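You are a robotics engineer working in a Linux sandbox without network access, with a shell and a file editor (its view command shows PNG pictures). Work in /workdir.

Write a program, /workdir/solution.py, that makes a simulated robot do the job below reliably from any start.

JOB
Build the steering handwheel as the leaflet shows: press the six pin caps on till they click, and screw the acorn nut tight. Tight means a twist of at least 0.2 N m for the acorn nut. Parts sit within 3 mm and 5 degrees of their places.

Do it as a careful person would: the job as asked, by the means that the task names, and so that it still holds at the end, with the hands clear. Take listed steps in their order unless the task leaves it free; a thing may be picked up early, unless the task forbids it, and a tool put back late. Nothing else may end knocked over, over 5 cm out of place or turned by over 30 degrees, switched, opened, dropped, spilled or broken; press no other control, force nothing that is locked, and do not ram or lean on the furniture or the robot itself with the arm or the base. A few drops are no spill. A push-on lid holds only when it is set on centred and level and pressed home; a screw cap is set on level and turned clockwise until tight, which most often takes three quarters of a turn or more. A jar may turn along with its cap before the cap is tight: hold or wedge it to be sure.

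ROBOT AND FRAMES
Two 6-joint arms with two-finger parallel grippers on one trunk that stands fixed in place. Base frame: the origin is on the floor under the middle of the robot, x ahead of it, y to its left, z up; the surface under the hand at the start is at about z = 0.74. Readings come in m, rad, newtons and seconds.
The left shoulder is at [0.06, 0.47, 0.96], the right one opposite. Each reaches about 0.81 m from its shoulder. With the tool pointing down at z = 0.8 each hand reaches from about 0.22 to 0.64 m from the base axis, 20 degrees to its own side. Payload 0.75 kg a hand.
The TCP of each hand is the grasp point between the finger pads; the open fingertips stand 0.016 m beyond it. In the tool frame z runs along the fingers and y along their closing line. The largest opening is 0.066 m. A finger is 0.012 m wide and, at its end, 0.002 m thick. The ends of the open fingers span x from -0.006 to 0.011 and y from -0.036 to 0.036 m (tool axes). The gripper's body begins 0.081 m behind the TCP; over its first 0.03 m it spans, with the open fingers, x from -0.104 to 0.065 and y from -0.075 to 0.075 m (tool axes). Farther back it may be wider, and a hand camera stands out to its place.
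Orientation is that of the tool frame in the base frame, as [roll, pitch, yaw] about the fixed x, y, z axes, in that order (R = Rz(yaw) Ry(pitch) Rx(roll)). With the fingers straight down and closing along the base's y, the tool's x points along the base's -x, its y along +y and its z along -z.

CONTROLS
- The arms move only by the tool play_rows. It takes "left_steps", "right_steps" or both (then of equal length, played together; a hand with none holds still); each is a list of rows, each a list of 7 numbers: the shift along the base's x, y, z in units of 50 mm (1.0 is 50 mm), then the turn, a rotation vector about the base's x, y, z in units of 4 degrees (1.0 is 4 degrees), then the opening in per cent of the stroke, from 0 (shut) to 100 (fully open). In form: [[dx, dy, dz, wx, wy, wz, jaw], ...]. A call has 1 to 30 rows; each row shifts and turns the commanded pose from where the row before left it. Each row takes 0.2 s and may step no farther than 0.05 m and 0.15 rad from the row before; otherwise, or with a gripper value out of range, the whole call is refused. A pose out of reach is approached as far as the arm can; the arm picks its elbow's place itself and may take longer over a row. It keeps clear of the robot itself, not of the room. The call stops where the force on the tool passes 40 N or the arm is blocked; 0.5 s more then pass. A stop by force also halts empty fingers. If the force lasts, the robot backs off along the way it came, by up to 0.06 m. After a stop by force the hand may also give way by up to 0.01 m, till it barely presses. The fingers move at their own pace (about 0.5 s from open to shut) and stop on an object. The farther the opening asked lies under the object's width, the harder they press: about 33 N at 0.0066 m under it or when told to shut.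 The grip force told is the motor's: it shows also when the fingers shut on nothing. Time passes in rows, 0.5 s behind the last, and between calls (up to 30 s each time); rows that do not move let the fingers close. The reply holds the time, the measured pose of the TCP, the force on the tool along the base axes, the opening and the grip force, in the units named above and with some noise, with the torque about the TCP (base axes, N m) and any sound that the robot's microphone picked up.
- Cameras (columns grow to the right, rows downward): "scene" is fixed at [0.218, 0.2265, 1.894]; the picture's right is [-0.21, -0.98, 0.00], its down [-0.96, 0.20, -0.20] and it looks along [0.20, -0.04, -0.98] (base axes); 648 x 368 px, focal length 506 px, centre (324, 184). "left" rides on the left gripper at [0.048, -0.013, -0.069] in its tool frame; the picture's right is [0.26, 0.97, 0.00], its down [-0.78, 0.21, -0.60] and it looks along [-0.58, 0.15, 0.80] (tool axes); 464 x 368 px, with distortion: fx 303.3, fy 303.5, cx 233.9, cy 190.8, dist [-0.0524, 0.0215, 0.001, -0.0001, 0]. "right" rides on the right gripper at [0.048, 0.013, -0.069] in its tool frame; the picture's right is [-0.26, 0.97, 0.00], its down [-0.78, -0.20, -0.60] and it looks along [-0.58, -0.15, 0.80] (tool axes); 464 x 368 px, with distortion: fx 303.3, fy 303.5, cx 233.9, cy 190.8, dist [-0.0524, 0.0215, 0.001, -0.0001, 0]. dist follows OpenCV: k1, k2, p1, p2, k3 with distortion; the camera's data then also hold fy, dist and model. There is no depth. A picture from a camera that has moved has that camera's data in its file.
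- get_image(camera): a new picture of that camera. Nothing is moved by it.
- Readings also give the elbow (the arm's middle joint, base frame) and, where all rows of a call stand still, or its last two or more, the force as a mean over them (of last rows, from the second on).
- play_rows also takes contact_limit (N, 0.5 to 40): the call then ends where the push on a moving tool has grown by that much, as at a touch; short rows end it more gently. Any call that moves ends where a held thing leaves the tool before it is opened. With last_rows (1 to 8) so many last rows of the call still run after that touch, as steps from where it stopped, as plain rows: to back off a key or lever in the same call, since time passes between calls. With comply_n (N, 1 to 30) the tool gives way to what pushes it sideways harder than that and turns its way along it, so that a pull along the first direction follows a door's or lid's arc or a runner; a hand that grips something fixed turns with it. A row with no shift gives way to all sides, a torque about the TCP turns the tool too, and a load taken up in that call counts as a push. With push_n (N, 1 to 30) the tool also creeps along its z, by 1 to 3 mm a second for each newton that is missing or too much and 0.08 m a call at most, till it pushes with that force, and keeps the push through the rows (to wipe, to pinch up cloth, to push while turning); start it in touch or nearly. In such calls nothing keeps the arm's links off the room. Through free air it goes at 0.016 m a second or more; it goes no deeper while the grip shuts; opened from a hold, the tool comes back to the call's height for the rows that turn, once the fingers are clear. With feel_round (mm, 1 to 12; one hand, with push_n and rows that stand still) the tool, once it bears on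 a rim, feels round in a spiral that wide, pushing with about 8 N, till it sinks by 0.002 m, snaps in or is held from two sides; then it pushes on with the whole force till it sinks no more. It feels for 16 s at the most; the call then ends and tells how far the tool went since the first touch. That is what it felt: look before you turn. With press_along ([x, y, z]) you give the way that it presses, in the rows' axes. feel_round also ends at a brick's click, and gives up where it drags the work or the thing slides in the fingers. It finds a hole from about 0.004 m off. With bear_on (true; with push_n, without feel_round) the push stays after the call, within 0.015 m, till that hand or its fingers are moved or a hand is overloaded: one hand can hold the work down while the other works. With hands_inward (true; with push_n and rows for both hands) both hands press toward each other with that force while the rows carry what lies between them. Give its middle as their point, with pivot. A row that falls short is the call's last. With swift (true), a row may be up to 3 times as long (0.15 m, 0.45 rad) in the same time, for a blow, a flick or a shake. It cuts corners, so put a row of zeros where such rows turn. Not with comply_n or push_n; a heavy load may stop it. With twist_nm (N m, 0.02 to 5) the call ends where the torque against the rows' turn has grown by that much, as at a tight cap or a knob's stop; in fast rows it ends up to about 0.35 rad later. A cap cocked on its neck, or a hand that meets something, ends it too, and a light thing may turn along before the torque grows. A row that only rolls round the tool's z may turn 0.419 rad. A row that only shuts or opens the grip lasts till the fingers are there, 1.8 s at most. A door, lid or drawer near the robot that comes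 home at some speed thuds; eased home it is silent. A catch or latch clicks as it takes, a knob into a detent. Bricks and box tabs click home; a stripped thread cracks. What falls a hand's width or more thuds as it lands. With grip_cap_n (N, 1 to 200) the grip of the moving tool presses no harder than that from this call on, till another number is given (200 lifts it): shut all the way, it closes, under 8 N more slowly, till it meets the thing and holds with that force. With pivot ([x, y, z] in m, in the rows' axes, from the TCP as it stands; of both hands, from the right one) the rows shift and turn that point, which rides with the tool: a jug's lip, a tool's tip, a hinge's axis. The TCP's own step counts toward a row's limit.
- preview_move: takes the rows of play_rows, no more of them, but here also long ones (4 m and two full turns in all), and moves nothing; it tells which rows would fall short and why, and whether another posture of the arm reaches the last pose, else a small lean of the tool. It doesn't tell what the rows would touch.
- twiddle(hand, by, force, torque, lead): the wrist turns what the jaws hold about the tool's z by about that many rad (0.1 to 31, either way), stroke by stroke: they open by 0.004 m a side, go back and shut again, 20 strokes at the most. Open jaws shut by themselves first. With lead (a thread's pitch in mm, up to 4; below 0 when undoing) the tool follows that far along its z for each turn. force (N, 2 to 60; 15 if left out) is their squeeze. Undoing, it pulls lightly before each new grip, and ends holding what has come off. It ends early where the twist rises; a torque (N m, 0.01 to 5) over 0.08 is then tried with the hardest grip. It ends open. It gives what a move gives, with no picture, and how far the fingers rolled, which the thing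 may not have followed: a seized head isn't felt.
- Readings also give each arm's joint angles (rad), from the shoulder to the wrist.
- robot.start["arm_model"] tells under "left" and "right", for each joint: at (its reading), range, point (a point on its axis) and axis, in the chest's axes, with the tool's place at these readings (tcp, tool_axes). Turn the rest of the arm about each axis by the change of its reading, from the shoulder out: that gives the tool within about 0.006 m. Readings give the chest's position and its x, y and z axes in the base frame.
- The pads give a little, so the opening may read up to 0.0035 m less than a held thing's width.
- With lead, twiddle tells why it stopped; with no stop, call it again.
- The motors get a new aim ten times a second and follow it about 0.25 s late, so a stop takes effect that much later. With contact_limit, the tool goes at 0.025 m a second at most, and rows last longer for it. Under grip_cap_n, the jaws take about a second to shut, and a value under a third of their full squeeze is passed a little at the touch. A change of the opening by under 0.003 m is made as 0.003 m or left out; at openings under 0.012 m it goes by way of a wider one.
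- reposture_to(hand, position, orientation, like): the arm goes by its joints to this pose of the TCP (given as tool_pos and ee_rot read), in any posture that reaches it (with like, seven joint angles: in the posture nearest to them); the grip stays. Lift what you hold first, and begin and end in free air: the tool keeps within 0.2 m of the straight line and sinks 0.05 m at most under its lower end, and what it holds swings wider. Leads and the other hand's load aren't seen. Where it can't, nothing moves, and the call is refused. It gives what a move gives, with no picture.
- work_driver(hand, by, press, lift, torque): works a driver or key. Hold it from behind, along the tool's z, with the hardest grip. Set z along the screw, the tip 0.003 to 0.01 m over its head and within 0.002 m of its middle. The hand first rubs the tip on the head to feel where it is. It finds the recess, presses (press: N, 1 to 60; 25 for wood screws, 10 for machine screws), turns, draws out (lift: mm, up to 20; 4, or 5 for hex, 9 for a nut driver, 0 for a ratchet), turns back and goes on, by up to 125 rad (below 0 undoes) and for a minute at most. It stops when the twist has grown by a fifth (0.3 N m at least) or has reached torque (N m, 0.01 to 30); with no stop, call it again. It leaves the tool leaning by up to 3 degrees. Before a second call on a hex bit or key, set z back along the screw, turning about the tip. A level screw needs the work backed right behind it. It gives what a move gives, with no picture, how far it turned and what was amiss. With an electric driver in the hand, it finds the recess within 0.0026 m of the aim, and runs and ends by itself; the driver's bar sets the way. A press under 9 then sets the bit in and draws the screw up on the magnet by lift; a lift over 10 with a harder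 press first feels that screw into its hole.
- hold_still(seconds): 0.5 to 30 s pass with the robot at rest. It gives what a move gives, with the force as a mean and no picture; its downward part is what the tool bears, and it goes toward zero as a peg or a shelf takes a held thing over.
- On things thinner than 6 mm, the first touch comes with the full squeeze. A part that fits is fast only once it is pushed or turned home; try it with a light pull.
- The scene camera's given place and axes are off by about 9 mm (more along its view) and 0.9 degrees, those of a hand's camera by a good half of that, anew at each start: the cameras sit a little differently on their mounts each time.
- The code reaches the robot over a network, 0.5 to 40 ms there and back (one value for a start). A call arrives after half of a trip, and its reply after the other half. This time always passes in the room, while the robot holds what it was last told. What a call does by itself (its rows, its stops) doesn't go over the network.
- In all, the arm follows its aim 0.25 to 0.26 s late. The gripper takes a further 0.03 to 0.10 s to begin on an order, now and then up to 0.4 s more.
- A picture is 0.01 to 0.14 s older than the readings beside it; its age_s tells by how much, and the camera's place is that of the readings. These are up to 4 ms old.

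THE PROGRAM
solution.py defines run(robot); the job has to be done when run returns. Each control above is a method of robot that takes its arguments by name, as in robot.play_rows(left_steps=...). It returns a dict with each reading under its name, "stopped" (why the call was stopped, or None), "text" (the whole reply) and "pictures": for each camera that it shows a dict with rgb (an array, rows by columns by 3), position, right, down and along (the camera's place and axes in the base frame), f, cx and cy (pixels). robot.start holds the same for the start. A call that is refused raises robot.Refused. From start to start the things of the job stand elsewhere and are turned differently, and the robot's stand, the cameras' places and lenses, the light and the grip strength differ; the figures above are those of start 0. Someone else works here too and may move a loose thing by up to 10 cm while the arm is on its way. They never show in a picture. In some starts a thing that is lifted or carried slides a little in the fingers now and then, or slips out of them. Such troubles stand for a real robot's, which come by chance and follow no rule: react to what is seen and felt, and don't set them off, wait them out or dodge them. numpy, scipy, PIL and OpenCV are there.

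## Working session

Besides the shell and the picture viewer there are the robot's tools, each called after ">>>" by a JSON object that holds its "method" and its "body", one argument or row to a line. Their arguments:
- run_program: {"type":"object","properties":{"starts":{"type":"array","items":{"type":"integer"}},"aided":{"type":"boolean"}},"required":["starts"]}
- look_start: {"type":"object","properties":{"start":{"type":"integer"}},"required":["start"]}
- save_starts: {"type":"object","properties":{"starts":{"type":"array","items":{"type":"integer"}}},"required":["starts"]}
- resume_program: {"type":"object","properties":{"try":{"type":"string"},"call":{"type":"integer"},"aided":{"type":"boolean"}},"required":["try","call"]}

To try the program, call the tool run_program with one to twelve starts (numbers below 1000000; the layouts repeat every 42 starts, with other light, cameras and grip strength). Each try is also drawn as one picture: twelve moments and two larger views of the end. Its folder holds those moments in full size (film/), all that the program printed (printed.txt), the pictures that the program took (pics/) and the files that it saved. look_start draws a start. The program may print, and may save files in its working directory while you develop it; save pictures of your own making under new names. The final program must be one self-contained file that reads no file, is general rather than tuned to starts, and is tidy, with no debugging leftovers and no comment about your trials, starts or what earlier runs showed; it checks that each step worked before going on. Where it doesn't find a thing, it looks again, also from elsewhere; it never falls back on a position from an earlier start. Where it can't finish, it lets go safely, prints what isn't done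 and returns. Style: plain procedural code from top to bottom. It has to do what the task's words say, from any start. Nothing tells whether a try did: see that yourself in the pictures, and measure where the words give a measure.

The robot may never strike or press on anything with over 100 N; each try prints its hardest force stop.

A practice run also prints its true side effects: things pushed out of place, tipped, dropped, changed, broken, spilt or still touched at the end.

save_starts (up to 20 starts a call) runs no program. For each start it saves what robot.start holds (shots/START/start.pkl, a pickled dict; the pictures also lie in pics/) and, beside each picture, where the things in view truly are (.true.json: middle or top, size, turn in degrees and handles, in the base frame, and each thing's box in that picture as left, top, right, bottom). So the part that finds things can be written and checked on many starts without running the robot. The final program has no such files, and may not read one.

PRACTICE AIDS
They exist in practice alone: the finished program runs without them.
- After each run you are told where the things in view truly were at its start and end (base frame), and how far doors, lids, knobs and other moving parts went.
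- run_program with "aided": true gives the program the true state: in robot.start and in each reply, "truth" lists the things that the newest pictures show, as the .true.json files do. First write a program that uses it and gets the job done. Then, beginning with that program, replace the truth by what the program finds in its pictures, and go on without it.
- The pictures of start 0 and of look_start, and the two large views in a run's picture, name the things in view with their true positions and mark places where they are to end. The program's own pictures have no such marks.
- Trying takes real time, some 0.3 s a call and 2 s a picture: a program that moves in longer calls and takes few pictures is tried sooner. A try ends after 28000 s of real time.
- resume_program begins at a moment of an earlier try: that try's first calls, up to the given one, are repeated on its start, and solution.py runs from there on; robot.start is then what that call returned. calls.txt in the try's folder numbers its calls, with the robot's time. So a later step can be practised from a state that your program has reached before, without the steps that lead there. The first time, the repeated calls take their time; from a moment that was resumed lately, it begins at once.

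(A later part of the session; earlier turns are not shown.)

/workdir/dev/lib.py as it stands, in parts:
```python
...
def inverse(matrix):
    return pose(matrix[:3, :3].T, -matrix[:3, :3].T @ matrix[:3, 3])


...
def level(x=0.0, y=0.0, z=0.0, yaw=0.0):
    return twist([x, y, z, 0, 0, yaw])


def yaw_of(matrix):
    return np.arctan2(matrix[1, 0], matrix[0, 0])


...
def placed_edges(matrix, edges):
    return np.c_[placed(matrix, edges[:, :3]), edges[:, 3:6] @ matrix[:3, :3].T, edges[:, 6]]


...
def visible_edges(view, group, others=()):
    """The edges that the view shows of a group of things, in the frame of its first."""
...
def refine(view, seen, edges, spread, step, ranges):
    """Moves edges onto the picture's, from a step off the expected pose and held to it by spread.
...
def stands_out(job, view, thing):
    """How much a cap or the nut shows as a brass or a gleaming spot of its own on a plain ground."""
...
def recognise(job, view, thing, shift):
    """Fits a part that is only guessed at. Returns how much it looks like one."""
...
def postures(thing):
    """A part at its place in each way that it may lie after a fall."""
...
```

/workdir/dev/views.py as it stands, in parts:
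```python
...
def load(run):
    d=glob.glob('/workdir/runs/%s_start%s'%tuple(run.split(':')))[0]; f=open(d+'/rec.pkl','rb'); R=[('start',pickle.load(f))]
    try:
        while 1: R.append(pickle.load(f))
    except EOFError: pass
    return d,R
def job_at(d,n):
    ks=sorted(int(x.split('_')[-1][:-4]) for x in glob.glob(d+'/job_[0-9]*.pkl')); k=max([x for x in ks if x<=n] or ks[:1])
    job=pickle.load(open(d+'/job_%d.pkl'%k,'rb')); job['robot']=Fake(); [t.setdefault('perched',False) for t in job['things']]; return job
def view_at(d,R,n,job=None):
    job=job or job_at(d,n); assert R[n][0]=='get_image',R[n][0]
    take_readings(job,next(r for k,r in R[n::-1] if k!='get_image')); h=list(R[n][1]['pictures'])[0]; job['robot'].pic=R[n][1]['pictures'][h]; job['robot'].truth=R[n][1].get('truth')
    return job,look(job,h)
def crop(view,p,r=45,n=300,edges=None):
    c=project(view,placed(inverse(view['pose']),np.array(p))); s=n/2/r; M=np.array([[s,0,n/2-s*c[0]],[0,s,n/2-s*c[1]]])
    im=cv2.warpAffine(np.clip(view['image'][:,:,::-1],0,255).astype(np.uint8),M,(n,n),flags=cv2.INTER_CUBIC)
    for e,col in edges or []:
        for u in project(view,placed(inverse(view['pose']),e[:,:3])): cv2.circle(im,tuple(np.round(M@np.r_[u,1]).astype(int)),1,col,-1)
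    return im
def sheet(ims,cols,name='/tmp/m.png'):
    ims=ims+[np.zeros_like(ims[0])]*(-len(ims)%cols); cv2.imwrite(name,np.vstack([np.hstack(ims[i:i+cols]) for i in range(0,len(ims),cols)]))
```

View /tmp/m.png

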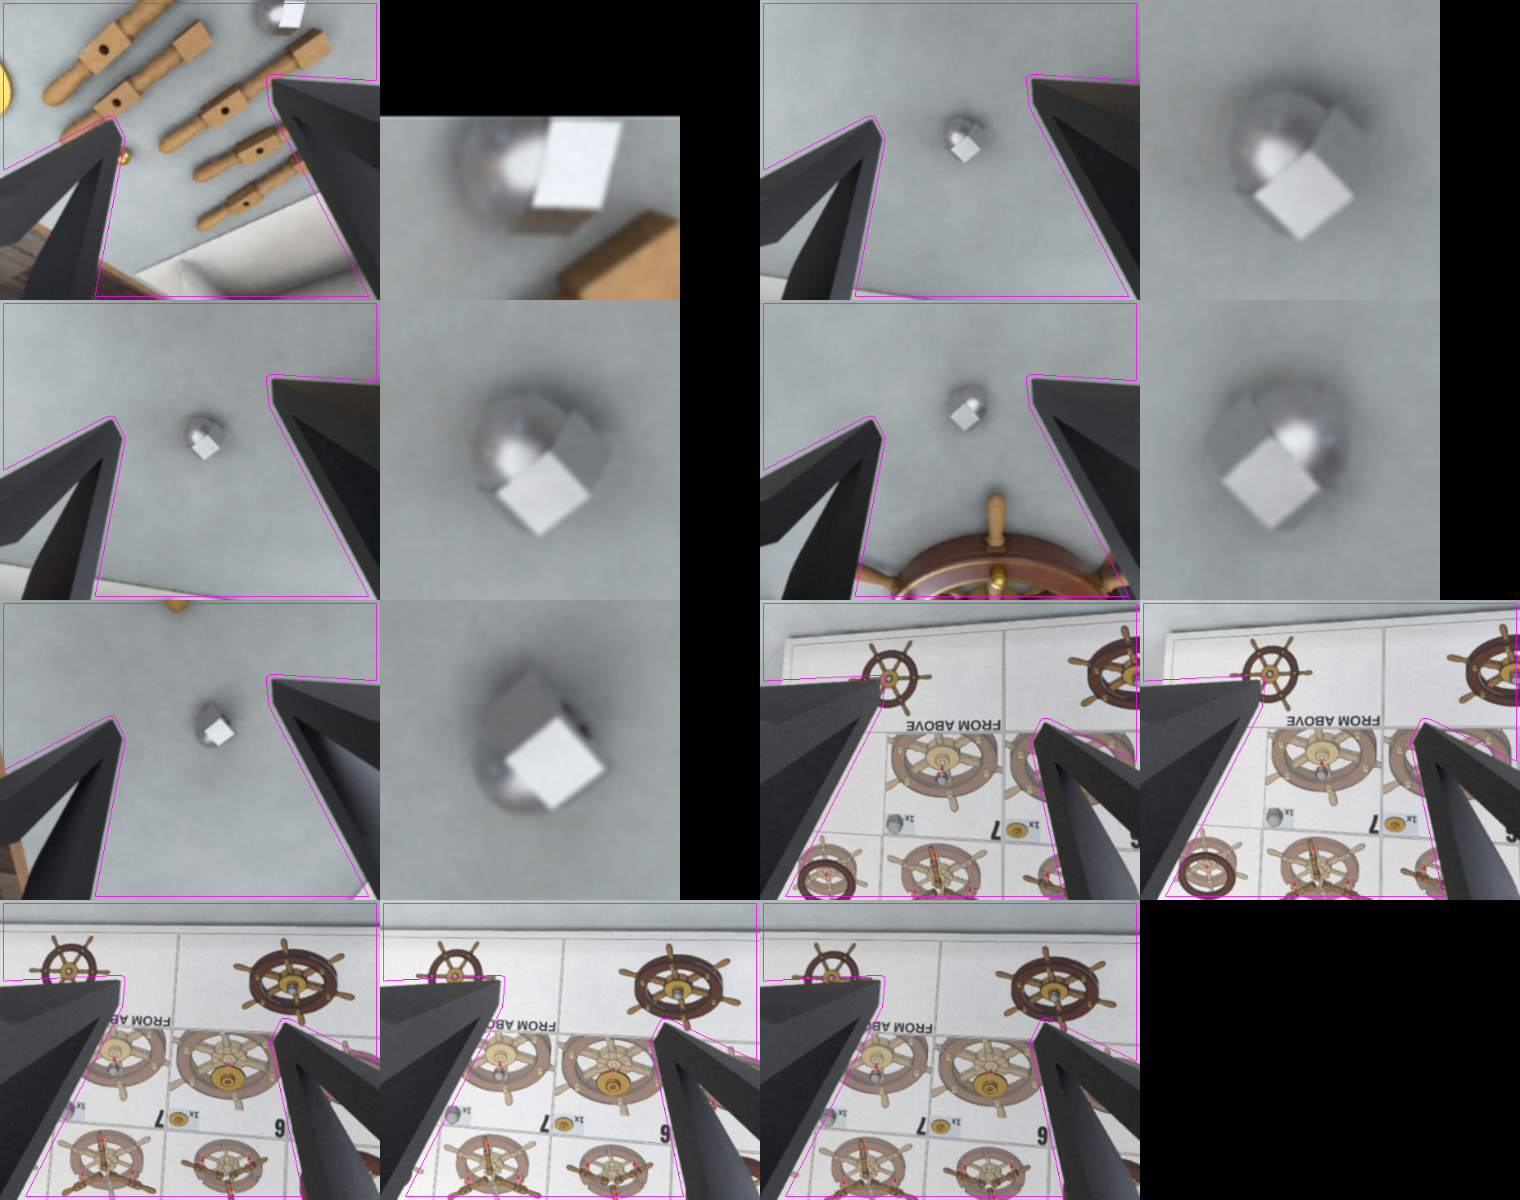

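```bash
cd /workdir/dev; cat src/30_shapes.py | sed -n 1,225p; cat src/50_colour.py | sed -n 1,45p
```

```text
# ---------------------------------------------------------------- shapes of the parts
# An outline is an array of edge points: position, direction, and shade. The shade is 1 or -1
# where it is known that the edge's right or left side, seen from above, is the brighter.

def line(start, end, count):
    start, along = np.array(start, float), np.subtract(end, start)
    points = start + (np.arange(count)[:, None] + 0.5) / count * along
    return np.c_[points, np.tile(along / np.linalg.norm(along), (count, 1)), np.zeros(count)]


def arc(radius, z, count, span=(0, 2 * np.pi), x=0.0, shade=0):
    cos, sin = heading(span[0] + (np.arange(count) + 0.5) / count * (span[1] - span[0]))
    ones = np.ones(count)
    return np.c_[x + radius * cos, radius * sin, z * ones, -sin, cos, 0 * ones, shade * ones]


def placed_edges(matrix, edges):
    return np.c_[placed(matrix, edges[:, :3]), edges[:, 3:6] @ matrix[:3, :3].T, edges[:, 6]]


def sixfold(edges):
    return np.vstack([placed_edges(level(yaw=k * SIXTH), np.vstack(edges)) for k in range(6)])


def block(ends, count):
    half, edges = SPOKE_SIDE / 2, []
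    for z in (0, SPOKE_SIDE):
        edges += [line([ends[0], y, z], [ends[1], y, z], count) for y in (-half, half)]
        edges += [line([x, -half, z], [x, half, z], 6) for x in ends]
    return edges + [line([x, y, 0], [x, y, SPOKE_SIDE], 5) for x in ends for y in (-half, half)]


def turned(profile, eye, count, at=np.eye(4)):
    """The two sides, seen from eye, of a body turned about z. Profile rows are (z, radius)."""
    profile, eye = np.array(profile), placed(inverse(at), eye)
    steps = np.diff(profile, axis=0)
    lengths = np.r_[0, np.cumsum(np.hypot(*steps.T))]
    spots = (np.arange(count) + 0.5) / count * lengths[-1]
    z, radius = (np.interp(spots, lengths, column) for column in profile.T)
    slope = (steps[:, 1] / steps[:, 0])[np.searchsorted(lengths, spots) - 1]
    cosine = (radius - slope * (z - eye[2])) / np.hypot(*eye[:2])
    sides = []
    for sign in (-1, 1):
        cos, sin = heading(bearing(eye) + sign * np.arccos(np.clip(cosine, -1, 1)))
        points = np.c_[radius * cos, radius * sin, z]
        along = np.cross(np.c_[cos, sin, -slope], points - eye)
        along /= np.linalg.norm(along, axis=1)[:, None]
        sides.append(np.c_[points, along, np.zeros(count)][np.abs(cosine) < 1])
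    return placed_edges(at, np.vstack(sides))


def dome(radius, base, top):
    return [(base + (top - base) * np.sin(a), radius * np.cos(a)) for a in np.linspace(0, np.pi / 2, 24)]


def rounded(profile, eye, count):
    """The curved parts of the outline, seen from eye, of a convex body turned about z."""
    z, radius = np.array(profile).T
    sight = ([0, 0, z.mean()] - eye) / np.linalg.norm([0, 0, z.mean()] - eye)
    side = np.r_[heading(bearing(sight) + np.pi / 2), 0]
    normals = heading((np.arange(count) + 0.5) * 2 * np.pi / count).T @ [side, np.cross(sight, side)]
    flat = np.hypot(normals[:, :1], normals[:, 1:2])
    outermost = np.argmax(flat * radius + normals[:, 2:] * z, axis=1)
    points = np.c_[normals[:, :2] / flat * radius[outermost, None], z[outermost]]
    return np.c_[points, np.cross(normals, sight), np.zeros(count)]


def inside_turned(profile, z, radius):
    return radius < np.interp(z, *np.array(profile).T, left=0, right=0) - 0.0003


def folded(points):
    """Radius, and x, |y| and z within the nearest of six sectors."""
    radius = np.hypot(points[:, 0], points[:, 1])
    x, y = radius * heading(wrapped(bearing(points.T), SIXTH))
    return radius, x, np.abs(y), points[:, 2]


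def frame_sector():
    edges = [arc(BOSS_RADIUS, RIM_TOP, 5, (0, SIXTH))]
    for radius, count in ((RIM_IN, 20), (RIM_OUT, 24), (HUB_RADIUS, 7)):
        cut = np.arcsin(SLOT_HALF / radius)
        edges += [arc(radius, RIM_TOP, count, (cut, SIXTH - cut)), arc(radius, SLOT_FLOOR, 4, (-cut, cut))]
    edges += [arc(radius, 0, 14, (0, SIXTH)) for radius in (RIM_IN, RIM_OUT)]
    inner, outer, hub = np.sqrt(np.square([RIM_IN, RIM_OUT, HUB_RADIUS]) - SLOT_HALF ** 2)
    for y in (-SLOT_HALF, SLOT_HALF):
        for z, count in ((RIM_TOP, 10), (SLOT_FLOOR, 5)):
            edges += [line([inner, y, z], [outer, y, z], count), line([BOSS_RADIUS, y, z], [hub, y, z], count - 2)]
        edges += [line([x, y, SLOT_FLOOR], [x, y, RIM_TOP], 5) for x in (inner, outer, hub)]
    return edges + [line([HUB_RADIUS, y, RIB_TOP], [RIM_IN, y, RIB_TOP], 12) for y in (-RIB_HALF, RIB_HALF)]


FRAME_EDGES = sixfold(frame_sector())
RING_EDGES = sixfold([arc(radius, z, 14, (0, SIXTH)) for radius in (RIM_IN + 0.0005, RIM_OUT - 0.0005)
                      for z in (0, RING_HEIGHT)]
                     + [arc(radius, RING_HEIGHT, 14, (0, SIXTH), shade=shade)
                        for stripe in STRIPES for radius, shade in zip(stripe, (1, -1))]
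                     + [arc(HOLE_RADIUS, RING_HEIGHT, 24, x=PIN_CIRCLE)])
SPOKE_EDGES = np.vstack(block(SPOKE_FOOT, 8) + block(SPOKE_BLOCK, 12) + [arc(HOLE_RADIUS, SPOKE_SIDE, 20)])
SPOKE_AXIS = twist([0, 0, SPOKE_SIDE / 2, 0, np.pi / 2, 0])
SPOKE_WAIST = np.array([(-66.8, 7), (-61, 8.4), (-55, 6.8), (-47, 8.5), (-40, 8.1), (-32, 6.5), (-25.5, 8.4),
                        (-19.5, 7.1)]) / 1000
SPOKE_HANDLE = np.array([(19.5, 7.1), (24, 8.4), (27, 6.3), (32, 5.9), (45, 7.8), (58, 8.8), (68, 8.3), (73, 6.2),
                         (76, 1)]) / 1000
PLATE_EDGES = np.vstack([arc(HUB_RADIUS, z, 60) for z in (0, PLATE_FLANGE)]
                        + [arc(BOSS_RADIUS, z, 30) for z in (PLATE_FLANGE, PLATE_HEIGHT)]
                        + [arc(PLATE_HOLE, PLATE_HEIGHT, 20)])
CAP_PROFILE = [(0, CAP_RADIUS), (CAP_WALL, CAP_RADIUS)] + dome(CAP_DOME, CAP_WALL, CAP_HEIGHT)[1:]
NUT_PROFILE = dome(NUT_DOME, NUT_WALL, NUT_HEIGHT)
NUT_EDGE = NUT_FLAT / np.sqrt(3)
NUT_EDGES = sixfold([line([NUT_FLAT, -NUT_EDGE, z], [NUT_FLAT, NUT_EDGE, z], 6) for z in (0, NUT_WALL)]
                    + [line([NUT_FLAT, NUT_EDGE, 0], [NUT_FLAT, NUT_EDGE, NUT_WALL], 6)])


def post(radius, foot, top, eye, at):
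    sides = turned([(foot, radius), (top - 0.002, radius)], eye, 12, at)
    return np.vstack([sides, placed_edges(at, arc(radius - 0.001, top, 10))])


def outline(kind, eye):
    """All edges of a part, in its own frame, for a camera at eye."""
    if kind == "frame":
        pins = [post(PIN_RADIUS, SLOT_FLOOR + 0.004, PIN_TOP, eye, level(*PIN_CIRCLE * heading(k * SIXTH)))
                for k in range(6)]
        return np.vstack([FRAME_EDGES, post(STUD_RADIUS, RIM_TOP + 0.002, STUD_TOP, eye, np.eye(4))] + pins)
    if kind == "spoke":
        return np.vstack([SPOKE_EDGES] + [turned(side, eye, 20, SPOKE_AXIS) for side in (SPOKE_WAIST, SPOKE_HANDLE)])
    if kind == "plate":
        return np.vstack([PLATE_EDGES, turned([(PLATE_FLANGE, BOSS_RADIUS), (PLATE_HEIGHT, BOSS_RADIUS)], eye, 5)])
    if kind == "cap":
        near = bearing(eye) + np.array([-1.1, 1.1])
        rise = eye[2] / np.linalg.norm(eye)
        rims = [rim for rim, shown in ((arc(CAP_RADIUS, CAP_WALL, 20, near), rise > 0),
                                       (arc(CAP_RADIUS, 0, 20, near), rise < 0.35),
                                       (arc(HOLE_RADIUS, 0, 16), rise < -0.3)) if shown]
        return np.vstack([rounded(CAP_PROFILE, eye, 48), turned(CAP_PROFILE[:2], eye, 6)] + rims)
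    if kind == "nut":
        return np.vstack([NUT_EDGES, rounded(NUT_PROFILE, eye, 40)])
    return RING_EDGES


def inside(kind, points):
    """Which points, in a part's own frame, lie inside it."""
    if kind == "spoke":
        x, y, z = points[:, 0], np.abs(points[:, 1]), np.abs(points[:, 2] - SPOKE_SIDE / 2)
        square = ((x > SPOKE_FOOT[0]) & (x < SPOKE_FOOT[1])) | (np.abs(x) < SPOKE_BLOCK[1])
        return np.where(square, np.maximum(y, z) < SPOKE_SIDE / 2,
                        inside_turned(np.vstack([SPOKE_WAIST, SPOKE_HANDLE]), x, np.hypot(y, z)))
    radius, x, y, z = folded(points)
    rim = (radius > RIM_IN) & (radius < RIM_OUT)
    if kind == "frame":
        slotted = (rim | (radius < HUB_RADIUS)) & (z < np.where(y > SLOT_HALF, RIM_TOP, SLOT_FLOOR))
        pins = (np.hypot(x - PIN_CIRCLE, y) < PIN_RADIUS - 0.0002) & (z < PIN_TOP)
        middle = z < np.where(radius < STUD_RADIUS - 0.0002, STUD_TOP, RIM_TOP)
        return slotted | pins | (middle & (radius < BOSS_RADIUS)) | ((radius < RIM_IN) & (y < RIB_HALF) & (z < RIB_TOP))
    if kind == "plate":
        return (radius < HUB_RADIUS) & (z < np.where(radius < BOSS_RADIUS - 0.0002, PLATE_HEIGHT, PLATE_FLANGE))
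    if kind == "cap":
        return inside_turned(CAP_PROFILE, z, radius)
    if kind == "nut":
        return np.where(z < NUT_WALL, x < NUT_FLAT, inside_turned(NUT_PROFILE, z, radius))
    return rim & (z < RING_HEIGHT)


# Half length, half width and height of a box round each part.
BOUNDS = {"frame": (RIM_OUT, RIM_OUT, STUD_TOP), "ring": (RIM_OUT, RIM_OUT, RING_HEIGHT),
          "spoke": (-SPOKE_FOOT[0], SPOKE_SIDE / 2, SPOKE_SIDE), "plate": (HUB_RADIUS, HUB_RADIUS, PLATE_HEIGHT),
          "cap": (CAP_RADIUS, CAP_RADIUS, CAP_HEIGHT), "nut": (2 * NUT_EDGE, 2 * NUT_EDGE, NUT_HEIGHT)}


# The angles, in degrees, by which a part may have fallen over.
FALLS = {"spoke": (90,), "cap": (90, 115, 140, 165), "nut": (90, 124), "plate": (), "ring": ()}


def body_pose(thing):
    """A thing's own frame. One that has "fallen" is turned about its middle, and its pose stays level."""
    if not thing.get("fallen"):
        return thing["pose"]
    middle, axis = BOUNDS[thing["kind"]][2] / 2, np.eye(3)[0 if thing["kind"] == "spoke" else 1]
    return thing["pose"] @ twist([0, 0, middle, *axis * thing["fallen"] * DEG]) @ level(z=-middle)


def within(things, points, shaped=True):
    """Which points of the room lie inside one of these things, or else in the box round one."""
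    hit = np.zeros(points.shape[:-1], bool)
    for thing in things:
        local = placed(inverse(body_pose(thing)), points)
        near = (np.abs(local) < BOUNDS[thing["kind"]]).all(-1) & (local[..., 2] > 0)
        hit[near] |= inside(thing["kind"], local[near]) if shaped else True
    return hit


def footprint(thing):
    """Discs, as x, y and radius, that cover a thing seen from above."""
    length, radius, height = BOUNDS[thing["kind"]]
    middles = np.array([[0, 0, height / 2]])
    if thing["kind"] == "spoke":
        middles, radius = middles + np.linspace(0.008 - length, SPOKE_END - 0.008, 11)[:, None] * [1, 0, 0], 0.011
    return np.c_[placed(thing["pose"], middles)[:, :2], np.full(len(middles), radius)]


def distance_to(discs, points):
    """How far points lie outside the nearest of these discs."""
    return (np.linalg.norm(points[..., None, :2] - discs[:, :2], axis=-1) - discs[:, 2]).min(-1)


def apart(discs, others):
    return (distance_to(discs, others) - others[:, 2]).min()


# A finger in the tool frame, y counted from its pad: the blade and the bulge at its root.
FINGER_BLADE = np.array([[8.9, 0, 14.8], [-1.3, 0, 14.2], [8.9, 1.5, 14.8], [-1.3, 1.5, 14.2],
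                         [28, 6.8, -50], [22.5, 29, -50], [-24, 6, -50], [-24, 29, -50]]) / 1000
FINGER_ROOT = np.array([[28, 7, -49], [36, 10, -57], [30, 34, -49], [36, 34, -59], [0, 8, -60], [0, 60, -56]]) / 1000
FINGER_EDGES = np.vstack([line([0.0093, 0.0007, 0.0131], [0.0162, 0.0149, -0.02], 20),
                          line([-0.0019, 0.0001, 0.0119], [-0.0167, 0.00425, -0.03], 20),
                          line([0.0074, 0.00017, 0.01476], [-0.0002, -0.00006, 0.01419], 10)])


def both_fingers(points, width):
    """Points of a finger, moved to each of the two fingers at this opening."""
    shifted = points + np.eye(points.shape[1])[1] * width / 2
    return shifted, shifted * [1, -1, 1, 1, -1, 1, 1][:points.shape[1]]


# ---------------------------------------------------------------- the table seen from above

CELL = 0.002


def grid(low, high, cell):
    return np.stack(np.meshgrid(*(np.arange(a, b, cell) for a, b in zip(low, high)), indexing="ij"), -1)


def patch(view):
    """The cells of the table round the middle of a view."""
    ray = view["pose"][:3, :3] @ [0, -0.2, 1]
    middle = view["pose"][:2, 3] + ray[:2] * (view["pose"][2, 3] - TABLE) / max(-ray[2], 0.5)
    return middle + grid((-0.3, -0.3), (0.3, 0.3), CELL)


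def tints(view):
    """How coloured, how brassy and how bright each pixel is, next to the grey mat."""
    if "tints" not in view:
        logs = np.log(view["image"] + 4)
        red, yellow, light = logs[..., 0] - logs[..., 1], logs[..., 1] - logs[..., 2], logs[..., 1]
        mat = (view["open"] > 0) & (light > np.percentile(light[view["open"] > 0], 40))
        mat &= red + yellow < np.percentile((red + yellow)[mat], 60)
        red, yellow, light = (plane - np.median(plane[mat]) for plane in (red, yellow, light))
        view["hue"] = np.arctan2(yellow, red) / DEG
        view["tints"] = np.dstack([np.clip((red + yellow - 0.15) / 0.2, 0, 1),
                                   np.clip((yellow - 1.6 * red - 0.05) / 0.15, 0, 1) * (red + yellow > 0.25),
                                   light]).astype(np.float32)
    return view["tints"]


def from_above(view, cells, height):
    """The view's tints laid on cells at a height over the table, and which of them it shows."""
    seen = placed(inverse(view["pose"]), np.dstack([cells, np.full(cells.shape[:2], TABLE + height)]))
    pixels = project(view, seen)
    steep = view["pose"][2, 3] - TABLE - height > 0.45 * np.linalg.norm(seen, axis=2)
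    shown = sample(view["open"], pixels, cv2.INTER_NEAREST) * (steep & (seen[..., 2] > 0.02))
    return sample(tints(view), pixels), shown.astype(np.float32)


def band(inner, outer):
    """A ring of cells."""
    size = int(outer / CELL) + 1
```

```bash
cd /workdir/dev; cat src/52_room.py; sed -n 1,60p src/55_calibration.py; cat t85.py
```

```text
# ---------------------------------------------------------------- room for the gripper

# Points of the gripper's body, of its mount, camera and wrist, in the tool frame.
GRIPPER = np.array([(x, y, -81) for x in (-30, 0, 32, 65) for y in range(-75, 76, 25)]
                   + [(x, y, z) for x, z in ((-55, -81), (-80, -81), (-104, -81), (-135, -120), (35, -60), (62, -60),
                                             (-40, -200), (40, -200)) for y in (-30, 0, 30)]) / 1000
# Points of a finger's blade, y counted from its pad.
BLADE = np.array([(3.6 + side * (5.5 + 0.33 * back), thick * (1.5 + 0.43 * back), 15 - back)
                  for back in (0, 5, 10, 17, 25, 35, 45, 55) for side in np.linspace(-1, 1, 5)
                  for thick in (0, 1)]) / 1000
MARGIN = np.array([(0, 0, -1), (1, 0, -1), (-1, 0, -1), (0, 1, -1), (0, -1, -1)])
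ACROSS = np.arange(-0.9, 0.9, 0.01)


def intrusion(job, points):
    """How far points reach into the room where the leaflets' stands may be."""
    heights = points[:, 2] - TABLE
    depths = points[:, 0] - np.interp(points[:, 1], ACROSS, job["back"]) - STAND_SLOPE * heights
    return np.max(depths[heights < STAND_HEIGHT], initial=0.0)


def gripper_points(tool, opening):
    return placed(tool, np.vstack(both_fingers(BLADE, opening))), placed(tool, GRIPPER)


def near_deck(points, margin=0.0):
    return ((points[:, 0] < DECK_FRONT + margin) & (points[:, 2] < DECK_TOP + margin)).any()


def allowed(job, hand, tool):
    """Whether the arm reaches a pose in the open, clear of the robot and the stands."""
    points = np.vstack(gripper_points(tool, STROKE))
    return (min(tool[0, 3], wrist_of(tool)[0]) > DECK_FRONT + 0.03 and reaches(job[hand], tool)
            and not near_deck(points) and intrusion(job, points) == 0)


def awkwardness(job, hand, tool, opening, things):
    """A cost for a pose near these things: infinite if out of reach, high if it may touch something."""
    arm = job[hand]
    if min(tool[0, 3], wrist_of(tool)[0]) < DECK_FRONT or not reaches(arm, tool):
        return np.inf
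    fingers, body = gripper_points(tool, opening)
    points = np.vstack([fingers, body])
    things = [thing for thing in things if distance_to(footprint(thing), tool[:2, 3]) < 0.17]
    if (near_deck(points) or body[:, 2].min() < TABLE + 0.012
            or within(things, body[:, None] + 0.007 * MARGIN, False).any()):
        return np.inf
    touches = [within(things, fingers[:, None] + margin * MARGIN).any() for margin in (0.001, 0.003, 0.006)]
    return (np.dot(touches, (3.0, 0.5, 0.1)) + 25 * intrusion(job, points) + 0.4 * near_deck(points, 0.007)
            + 20 * max(0.0, stretch(arm, tool) - 0.56) + 0.03 * abs(joint_angles(arm, tool)[5]) + 0.15 * whim(job))


def whim(job, count=None):
    """Chance costs that grow with each setback, so that what has failed is tried in another way."""
    return min(job["setbacks"] + job["misses"], 5) * job["chance"].random(count)


def distance_from(job, hand, points):
    return np.linalg.norm(np.asarray(points)[..., :2] - job[hand]["shoulder"][:2], axis=-1)


def nearer_hand(job, point):
    return min(HANDS, key=lambda hand: distance_from(job, hand, point))


def viewpoint(target, distance, yaw, lean=0.0, roll=0.0):
    """The tool pose from which the camera shows a point between the open fingertips."""
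    axes = pointing(np.zeros(3), yaw, lean)[:3, :3] @ rotation([roll, 0, 0])
    return pose(axes, np.array(target) - axes @ ([0.048, 0, -0.069] + distance * np.array([-0.5, 0, 0.866])))


def look_at(job, hand, spot, distance, side=0):
    """Looks at a spot of the table as steeply as the arm can, from about a side. None if it cannot."""
    arm = job[hand]
    outward = bearing(spot[:2] - arm["shoulder"][:2])
    options = [(lean + 0.2 * abs(turn - side) + 1500 * extra, lean, turn, extra) for lean in range(-10, 36, 10)
               for turn in range(-135, 136, 45) for extra in (0, 0.04, 0.08, 0.14)]
    for _, lean, turn, extra in sorted(options):
        tool = viewpoint(np.r_[spot[:2], TABLE + 0.01], distance + extra, outward + turn * DEG, lean * DEG)
        if tip_of(tool)[2] > TABLE + 0.075 and allowed(job, hand, tool):
            arm["jaw"] = 0 if arm["held"] else STROKE
            park(job, other(hand))
            travel(job, hand, tool, 0.085)
            return look(job, hand)
    return None


# ---------------------------------------------------------------- calibration

BIAS_SPREAD = np.array([1.5, 1.0, 1.2, 4.0, 2.5, 2.5]) * DEG
MOUNT_SPREAD = np.array([0.005] * 3 + [0.5 * DEG] * 3)
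MODEL_NOISE = np.array([0.0004] * 3 + [0.1 * DEG] * 3)
PLANAR = [0, 1, 5]


def whitener(information, noise):
    """Scales the errors of a fitted pose, which also has this noise of its own, to unit size."""
    covariance = np.linalg.inv(information / 4 + np.eye(6)) + np.diag(noise ** 2)
    return np.linalg.inv(np.linalg.cholesky(covariance))


def note_sighting(job, view, found, target):
    """Keeps a fitted pose of the fingers, or of the frame at the place with this number."""
    noise = MODEL_NOISE * (1, 1, 1, 3, 3, 3) if target == "fingers" else MODEL_NOISE
    job["sightings"].append({"hand": view["hand"], "angles": view["angles"], "target": target,
                             "seen": inverse(view["pose"]) @ found["pose"],
                             "scale": whitener(found["information"], noise)})


def sighting_error(job, sighting):
    """How far a sighting is from the calibration, and how that changes with its unknowns."""
    arm, first = job[sighting["hand"]], 12 * HANDS.index(sighting["hand"])
    tool, jacobian = forward(arm, sighting["angles"] + arm["bias"])
    camera = tool @ arm["mount"]
    found, slopes = camera @ sighting["seen"], np.zeros((6, 24 + 3 * len(job["places"])))
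    motions = [(first + 6, camera, np.kron(np.eye(2), camera[:3, :3]))]
    if sighting["target"] == "fingers":
        target = tool
    else:
        target = job["places"][sighting["target"]]
        slopes[PLANAR, 24 + 3 * sighting["target"] + np.arange(3)] = -1
        motions.append((first, tool, jacobian))
    for column, origin, motion in motions:
        shift = motion[:3] + np.cross(motion[3:].T, found[:3, 3] - origin[:3, 3]).T
        slopes[:, column:column + 6] = np.vstack([target[:3, :3].T @ shift, target[:3, :3].T @ motion[3:]])
    return sighting["scale"] @ untwist(inverse(target) @ found), sighting["scale"] @ slopes


def calibrate(job):
    """Fits the joints' bias, the cameras' mounts and the frame's places to all sightings."""
    places = job["places"]
    spread = np.r_[BIAS_SPREAD, MOUNT_SPREAD, BIAS_SPREAD, MOUNT_SPREAD, np.ones(3 * len(places))]
    for tolerance in (1e3, 1e3, 30, 8, 4, 4):
        known = [np.r_[job[hand]["bias"], untwist(inverse(job[hand]["given_mount"]) @ job[hand]["mount"])]
                 for hand in HANDS]
        matrix, vector = np.diag(spread ** -2), np.r_[known[0], known[1], np.zeros(3 * len(places))] / spread ** 2
        for sighting in job["sightings"]:
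            error, slopes = sighting_error(job, sighting)
            weight = 1 / (1 + error @ error / tolerance ** 2)
            matrix, vector = matrix + weight * slopes.T @ slopes, vector + weight * slopes.T @ error
        step = -np.linalg.solve(matrix, vector)
        for hand, own in zip(HANDS, step[:24].reshape(2, 12)):
            job[hand]["bias"] = job[hand]["bias"] + own[:6]
            job[hand]["mount"] = job[hand]["mount"] @ twist(own[6:])
        for number, (x, y, yaw) in enumerate(step[24:].reshape(-1, 3)):
from views import *
import re
def parts(job,view,thing):
    eye, (_, radius, height) = view["pose"][:3, 3], BOUNDS[thing["kind"]]
    sight = placed(body_pose(thing), np.array([0, 0, height / 2])) - eye
    side = np.r_[heading(bearing(sight) + np.pi / 2), 0]
    circle = heading(np.arange(36) * 10 * DEG).T @ [side, np.cross(sight / np.linalg.norm(sight), side)]
    rays = sight + radius * np.array([0.3, 0.65, 1.6, 2.1])[:, None, None] * circle
    behind = eye + rays * (TABLE - eye[2]) / np.minimum(rays[..., 2:], -0.01)
    bare = in_sight(view, behind.reshape(-1, 3), neighbours(job, [thing])).reshape(4, -1)
    coloured, _, light = sample(tints(view), project(view, placed(inverse(view["pose"]), behind))).transpose(2, 0, 1)
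    smooth = bare & (np.abs(light - np.roll(light, 1, 1)) < 0.1); plain=smooth&(coloured<.4)
    own = coloured > 0.4 if thing["kind"] == "cap" else (coloured < 0.4) * min(1.0, np.ptp(light[:2]) / 0.6) / 1.4
    return (bare*own)[:2].mean(),plain[2:].sum()/max(bare[2:].sum(),24),smooth[2:].sum()/max(bare[2:].sum(),24)
for run in sys.argv[1:]:
    d,R=load(run); L=open(d+'/log.txt').read().split('\n'); job=pickle.load(open(d+'/job_end.pkl','rb')); job['robot']=Fake()
    job['things']=[]; job['frame']['pose']=job['places'][0]; job['last seen']=None; ns=[]
    for l in L:
        if l.startswith('     survey'): break
        if ' get_ ' in l and 'confirm' in l: ns.append(int(l.split()[0]))
        m=re.match(r' +confirm (\w+) (\w+).*true-est \[(.*)\]',l)
        if l.startswith('     confirm'):
            if m and m[1] in SMALL and ns:
                e=np.array(m[3].split(),float); out=[]; t=None
                for n in ns:
                    job,v=view_at(d,R,n,job)
                    if t is None:
                        o=placed(v['tool'],np.array([.048,0,-.069])); a=v['tool'][:3,:3]@[-.5,0,.866]; p=o+a*(TABLE+.01-o[2])/a[2]
                        t={'kind':m[1],'pose':level(*p[:2],TABLE),'seat':None,'fallen':0,'perched':False}; t['pose'],_=fit_lying(job,v,t,.006,20*DEG)
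                    t['pose'],q=fit_lying(job,v,t,.0015,20*DEG); out.append('q%.2f o%.2f p%.2f s%.2f'%(q,*parts(job,v,t)))
                if m[1]=='nut' or np.linalg.norm(e)>12 or m[2]=='False': print(run[4:],m[1],m[2][0],'REAL' if np.linalg.norm(e)<12 else 'fake',t['pose'][:2,3].round(2),' | '.join(out))
            ns=[]
```

```bash
cd /workdir/dev; cat > t87.py <<'EOF'
from views import *
d,R=load('041:85'); ims=[]
for n in (902,910,912,914):
    job=job_at(d,n); job,v=view_at(d,R,n,job); job['things']=[t for t in job['things'] if t['kind']!='nut']
    t0={'kind':'nut','pose':level(.439-.007,-.315-.001,TABLE),'seat':None,'fallen':0,'perched':False}
    c={**t0}; m=recognise(job,v,c,.006); print(n,'centred',round(m,2),(c['pose'][:2,3]-t0['pose'][:2,3])*1e3, 'so',stands_out(job,v,c))
    for base,sh in ((t0,.0015),(c,.0015),(c,.004)):
        op=postures(base)
        for o in op: o['m']=recognise(job,v,o,sh); o['so']=stands_out(job,v,o)
        op.sort(key=lambda o:-o['m']); print('   ',sh,[(o['fallen'],round(np.degrees(yaw_of(o['pose']))),round(o['m'],2),round(o['so'],2),((o['pose'][:2,3]-t0['pose'][:2,3])*1e3).round().tolist()) for o in op[:3]])
        if base is t0:
            o=op[0]; e=visible_edges(v,[o]); ok=refine(v,inverse(v['pose'])@o['pose'],e,np.full(6,1e-7),np.zeros(6),(2,))[2]<1.5; e=placed_edges(o['pose'],e)
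            ims.append(crop(v,t0['pose'][:3,3]+[0,0,.013],45,360,[(e[ok],(0,255,0)),(e[~ok],(255,0,255))]))
sheet(ims,4)
EOF
time python t87.py
```

```text
902 centred 0.44 [-0.7  -0.41] so 1.0
    0.0015 [(90, -129, np.float64(0.84), 1.0, [0.0, 0.0]), (90, -129, np.float64(0.84), 1.0, [0.0, 0.0]), (90, -128, np.float64(0.82), 1.0, [0.0, 0.0])]
    0.0015 [(90, -129, np.float64(0.85), 1.0, [0.0, 0.0]), (90, -129, np.float64(0.85), 1.0, [0.0, 0.0]), (90, -128, np.float64(0.84), 1.0, [0.0, 0.0])]
    0.004 [(90, -129, np.float64(0.84), 1.0, [1.0, 0.0]), (90, -128, np.float64(0.83), 1.0, [1.0, 0.0]), (90, -128, np.float64(0.81), 1.0, [1.0, 0.0])]
910 centred 0.5 [1.41 6.16] so 1.0
    0.0015 [(90, -129, np.float64(0.9), 1.0, [1.0, 0.0]), (90, -129, np.float64(0.9), 1.0, [1.0, 0.0]), (90, -129, np.float64(0.9), 1.0, [1.0, 0.0])]
    0.0015 [(124, 33, np.float64(0.53), 1.0, [2.0, 5.0]), (124, 30, np.float64(0.52), 1.0, [2.0, 5.0]), (124, 130, np.float64(0.52), 1.0, [-1.0, 6.0])]
    0.004 [(90, -129, np.float64(0.9), 1.0, [1.0, 0.0]), (90, -129, np.float64(0.9), 1.0, [1.0, 0.0]), (90, -128, np.float64(0.9), 1.0, [1.0, 0.0])]
912 centred 0.35 [ 6.43 -0.14] so 1.0
    0.0015 [(90, -129, np.float64(0.83), 1.0, [-0.0, -0.0]), (90, -129, np.float64(0.83), 1.0, [-0.0, -0.0]), (90, -129, np.float64(0.8), 1.0, [-0.0, -0.0])]
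    0.0015 [(90, -128, np.float64(0.76), 1.0, [0.0, 0.0]), (124, -3, np.float64(0.46), 1.0, [6.0, -0.0]), (124, -23, np.float64(0.46), 1.0, [6.0, -1.0])]
    0.004 [(90, -129, np.float64(0.82), 1.0, [-0.0, -0.0]), (90, -129, np.float64(0.81), 1.0, [-0.0, -0.0]), (90, -129, np.float64(0.81), 1.0, [-0.0, -0.0])]
914 centred 0.53 [-0.22 -1.05] so 1.0
    0.0015 [(90, -129, np.float64(0.75), 1.0, [0.0, -1.0]), (90, -129, np.float64(0.73), 1.0, [0.0, -1.0]), (90, -129, np.float64(0.72), 1.0, [0.0, -1.0])]
    0.0015 [(90, -129, np.float64(0.75), 1.0, [0.0, -1.0]), (90, -129, np.float64(0.74), 1.0, [0.0, -1.0]), (90, -129, np.float64(0.74), 1.0, [0.0, -1.0])]
    0.004 [(90, -129, np.float64(0.74), 1.0, [0.0, -1.0]), (90, -129, np.float64(0.73), 1.0, [0.0, -1.0]), (90, -129, np.float64(0.72), 1.0, [0.0, -1.0])]
real	0m35.559s
user	0m35.289s
sys	0m0.581s
```

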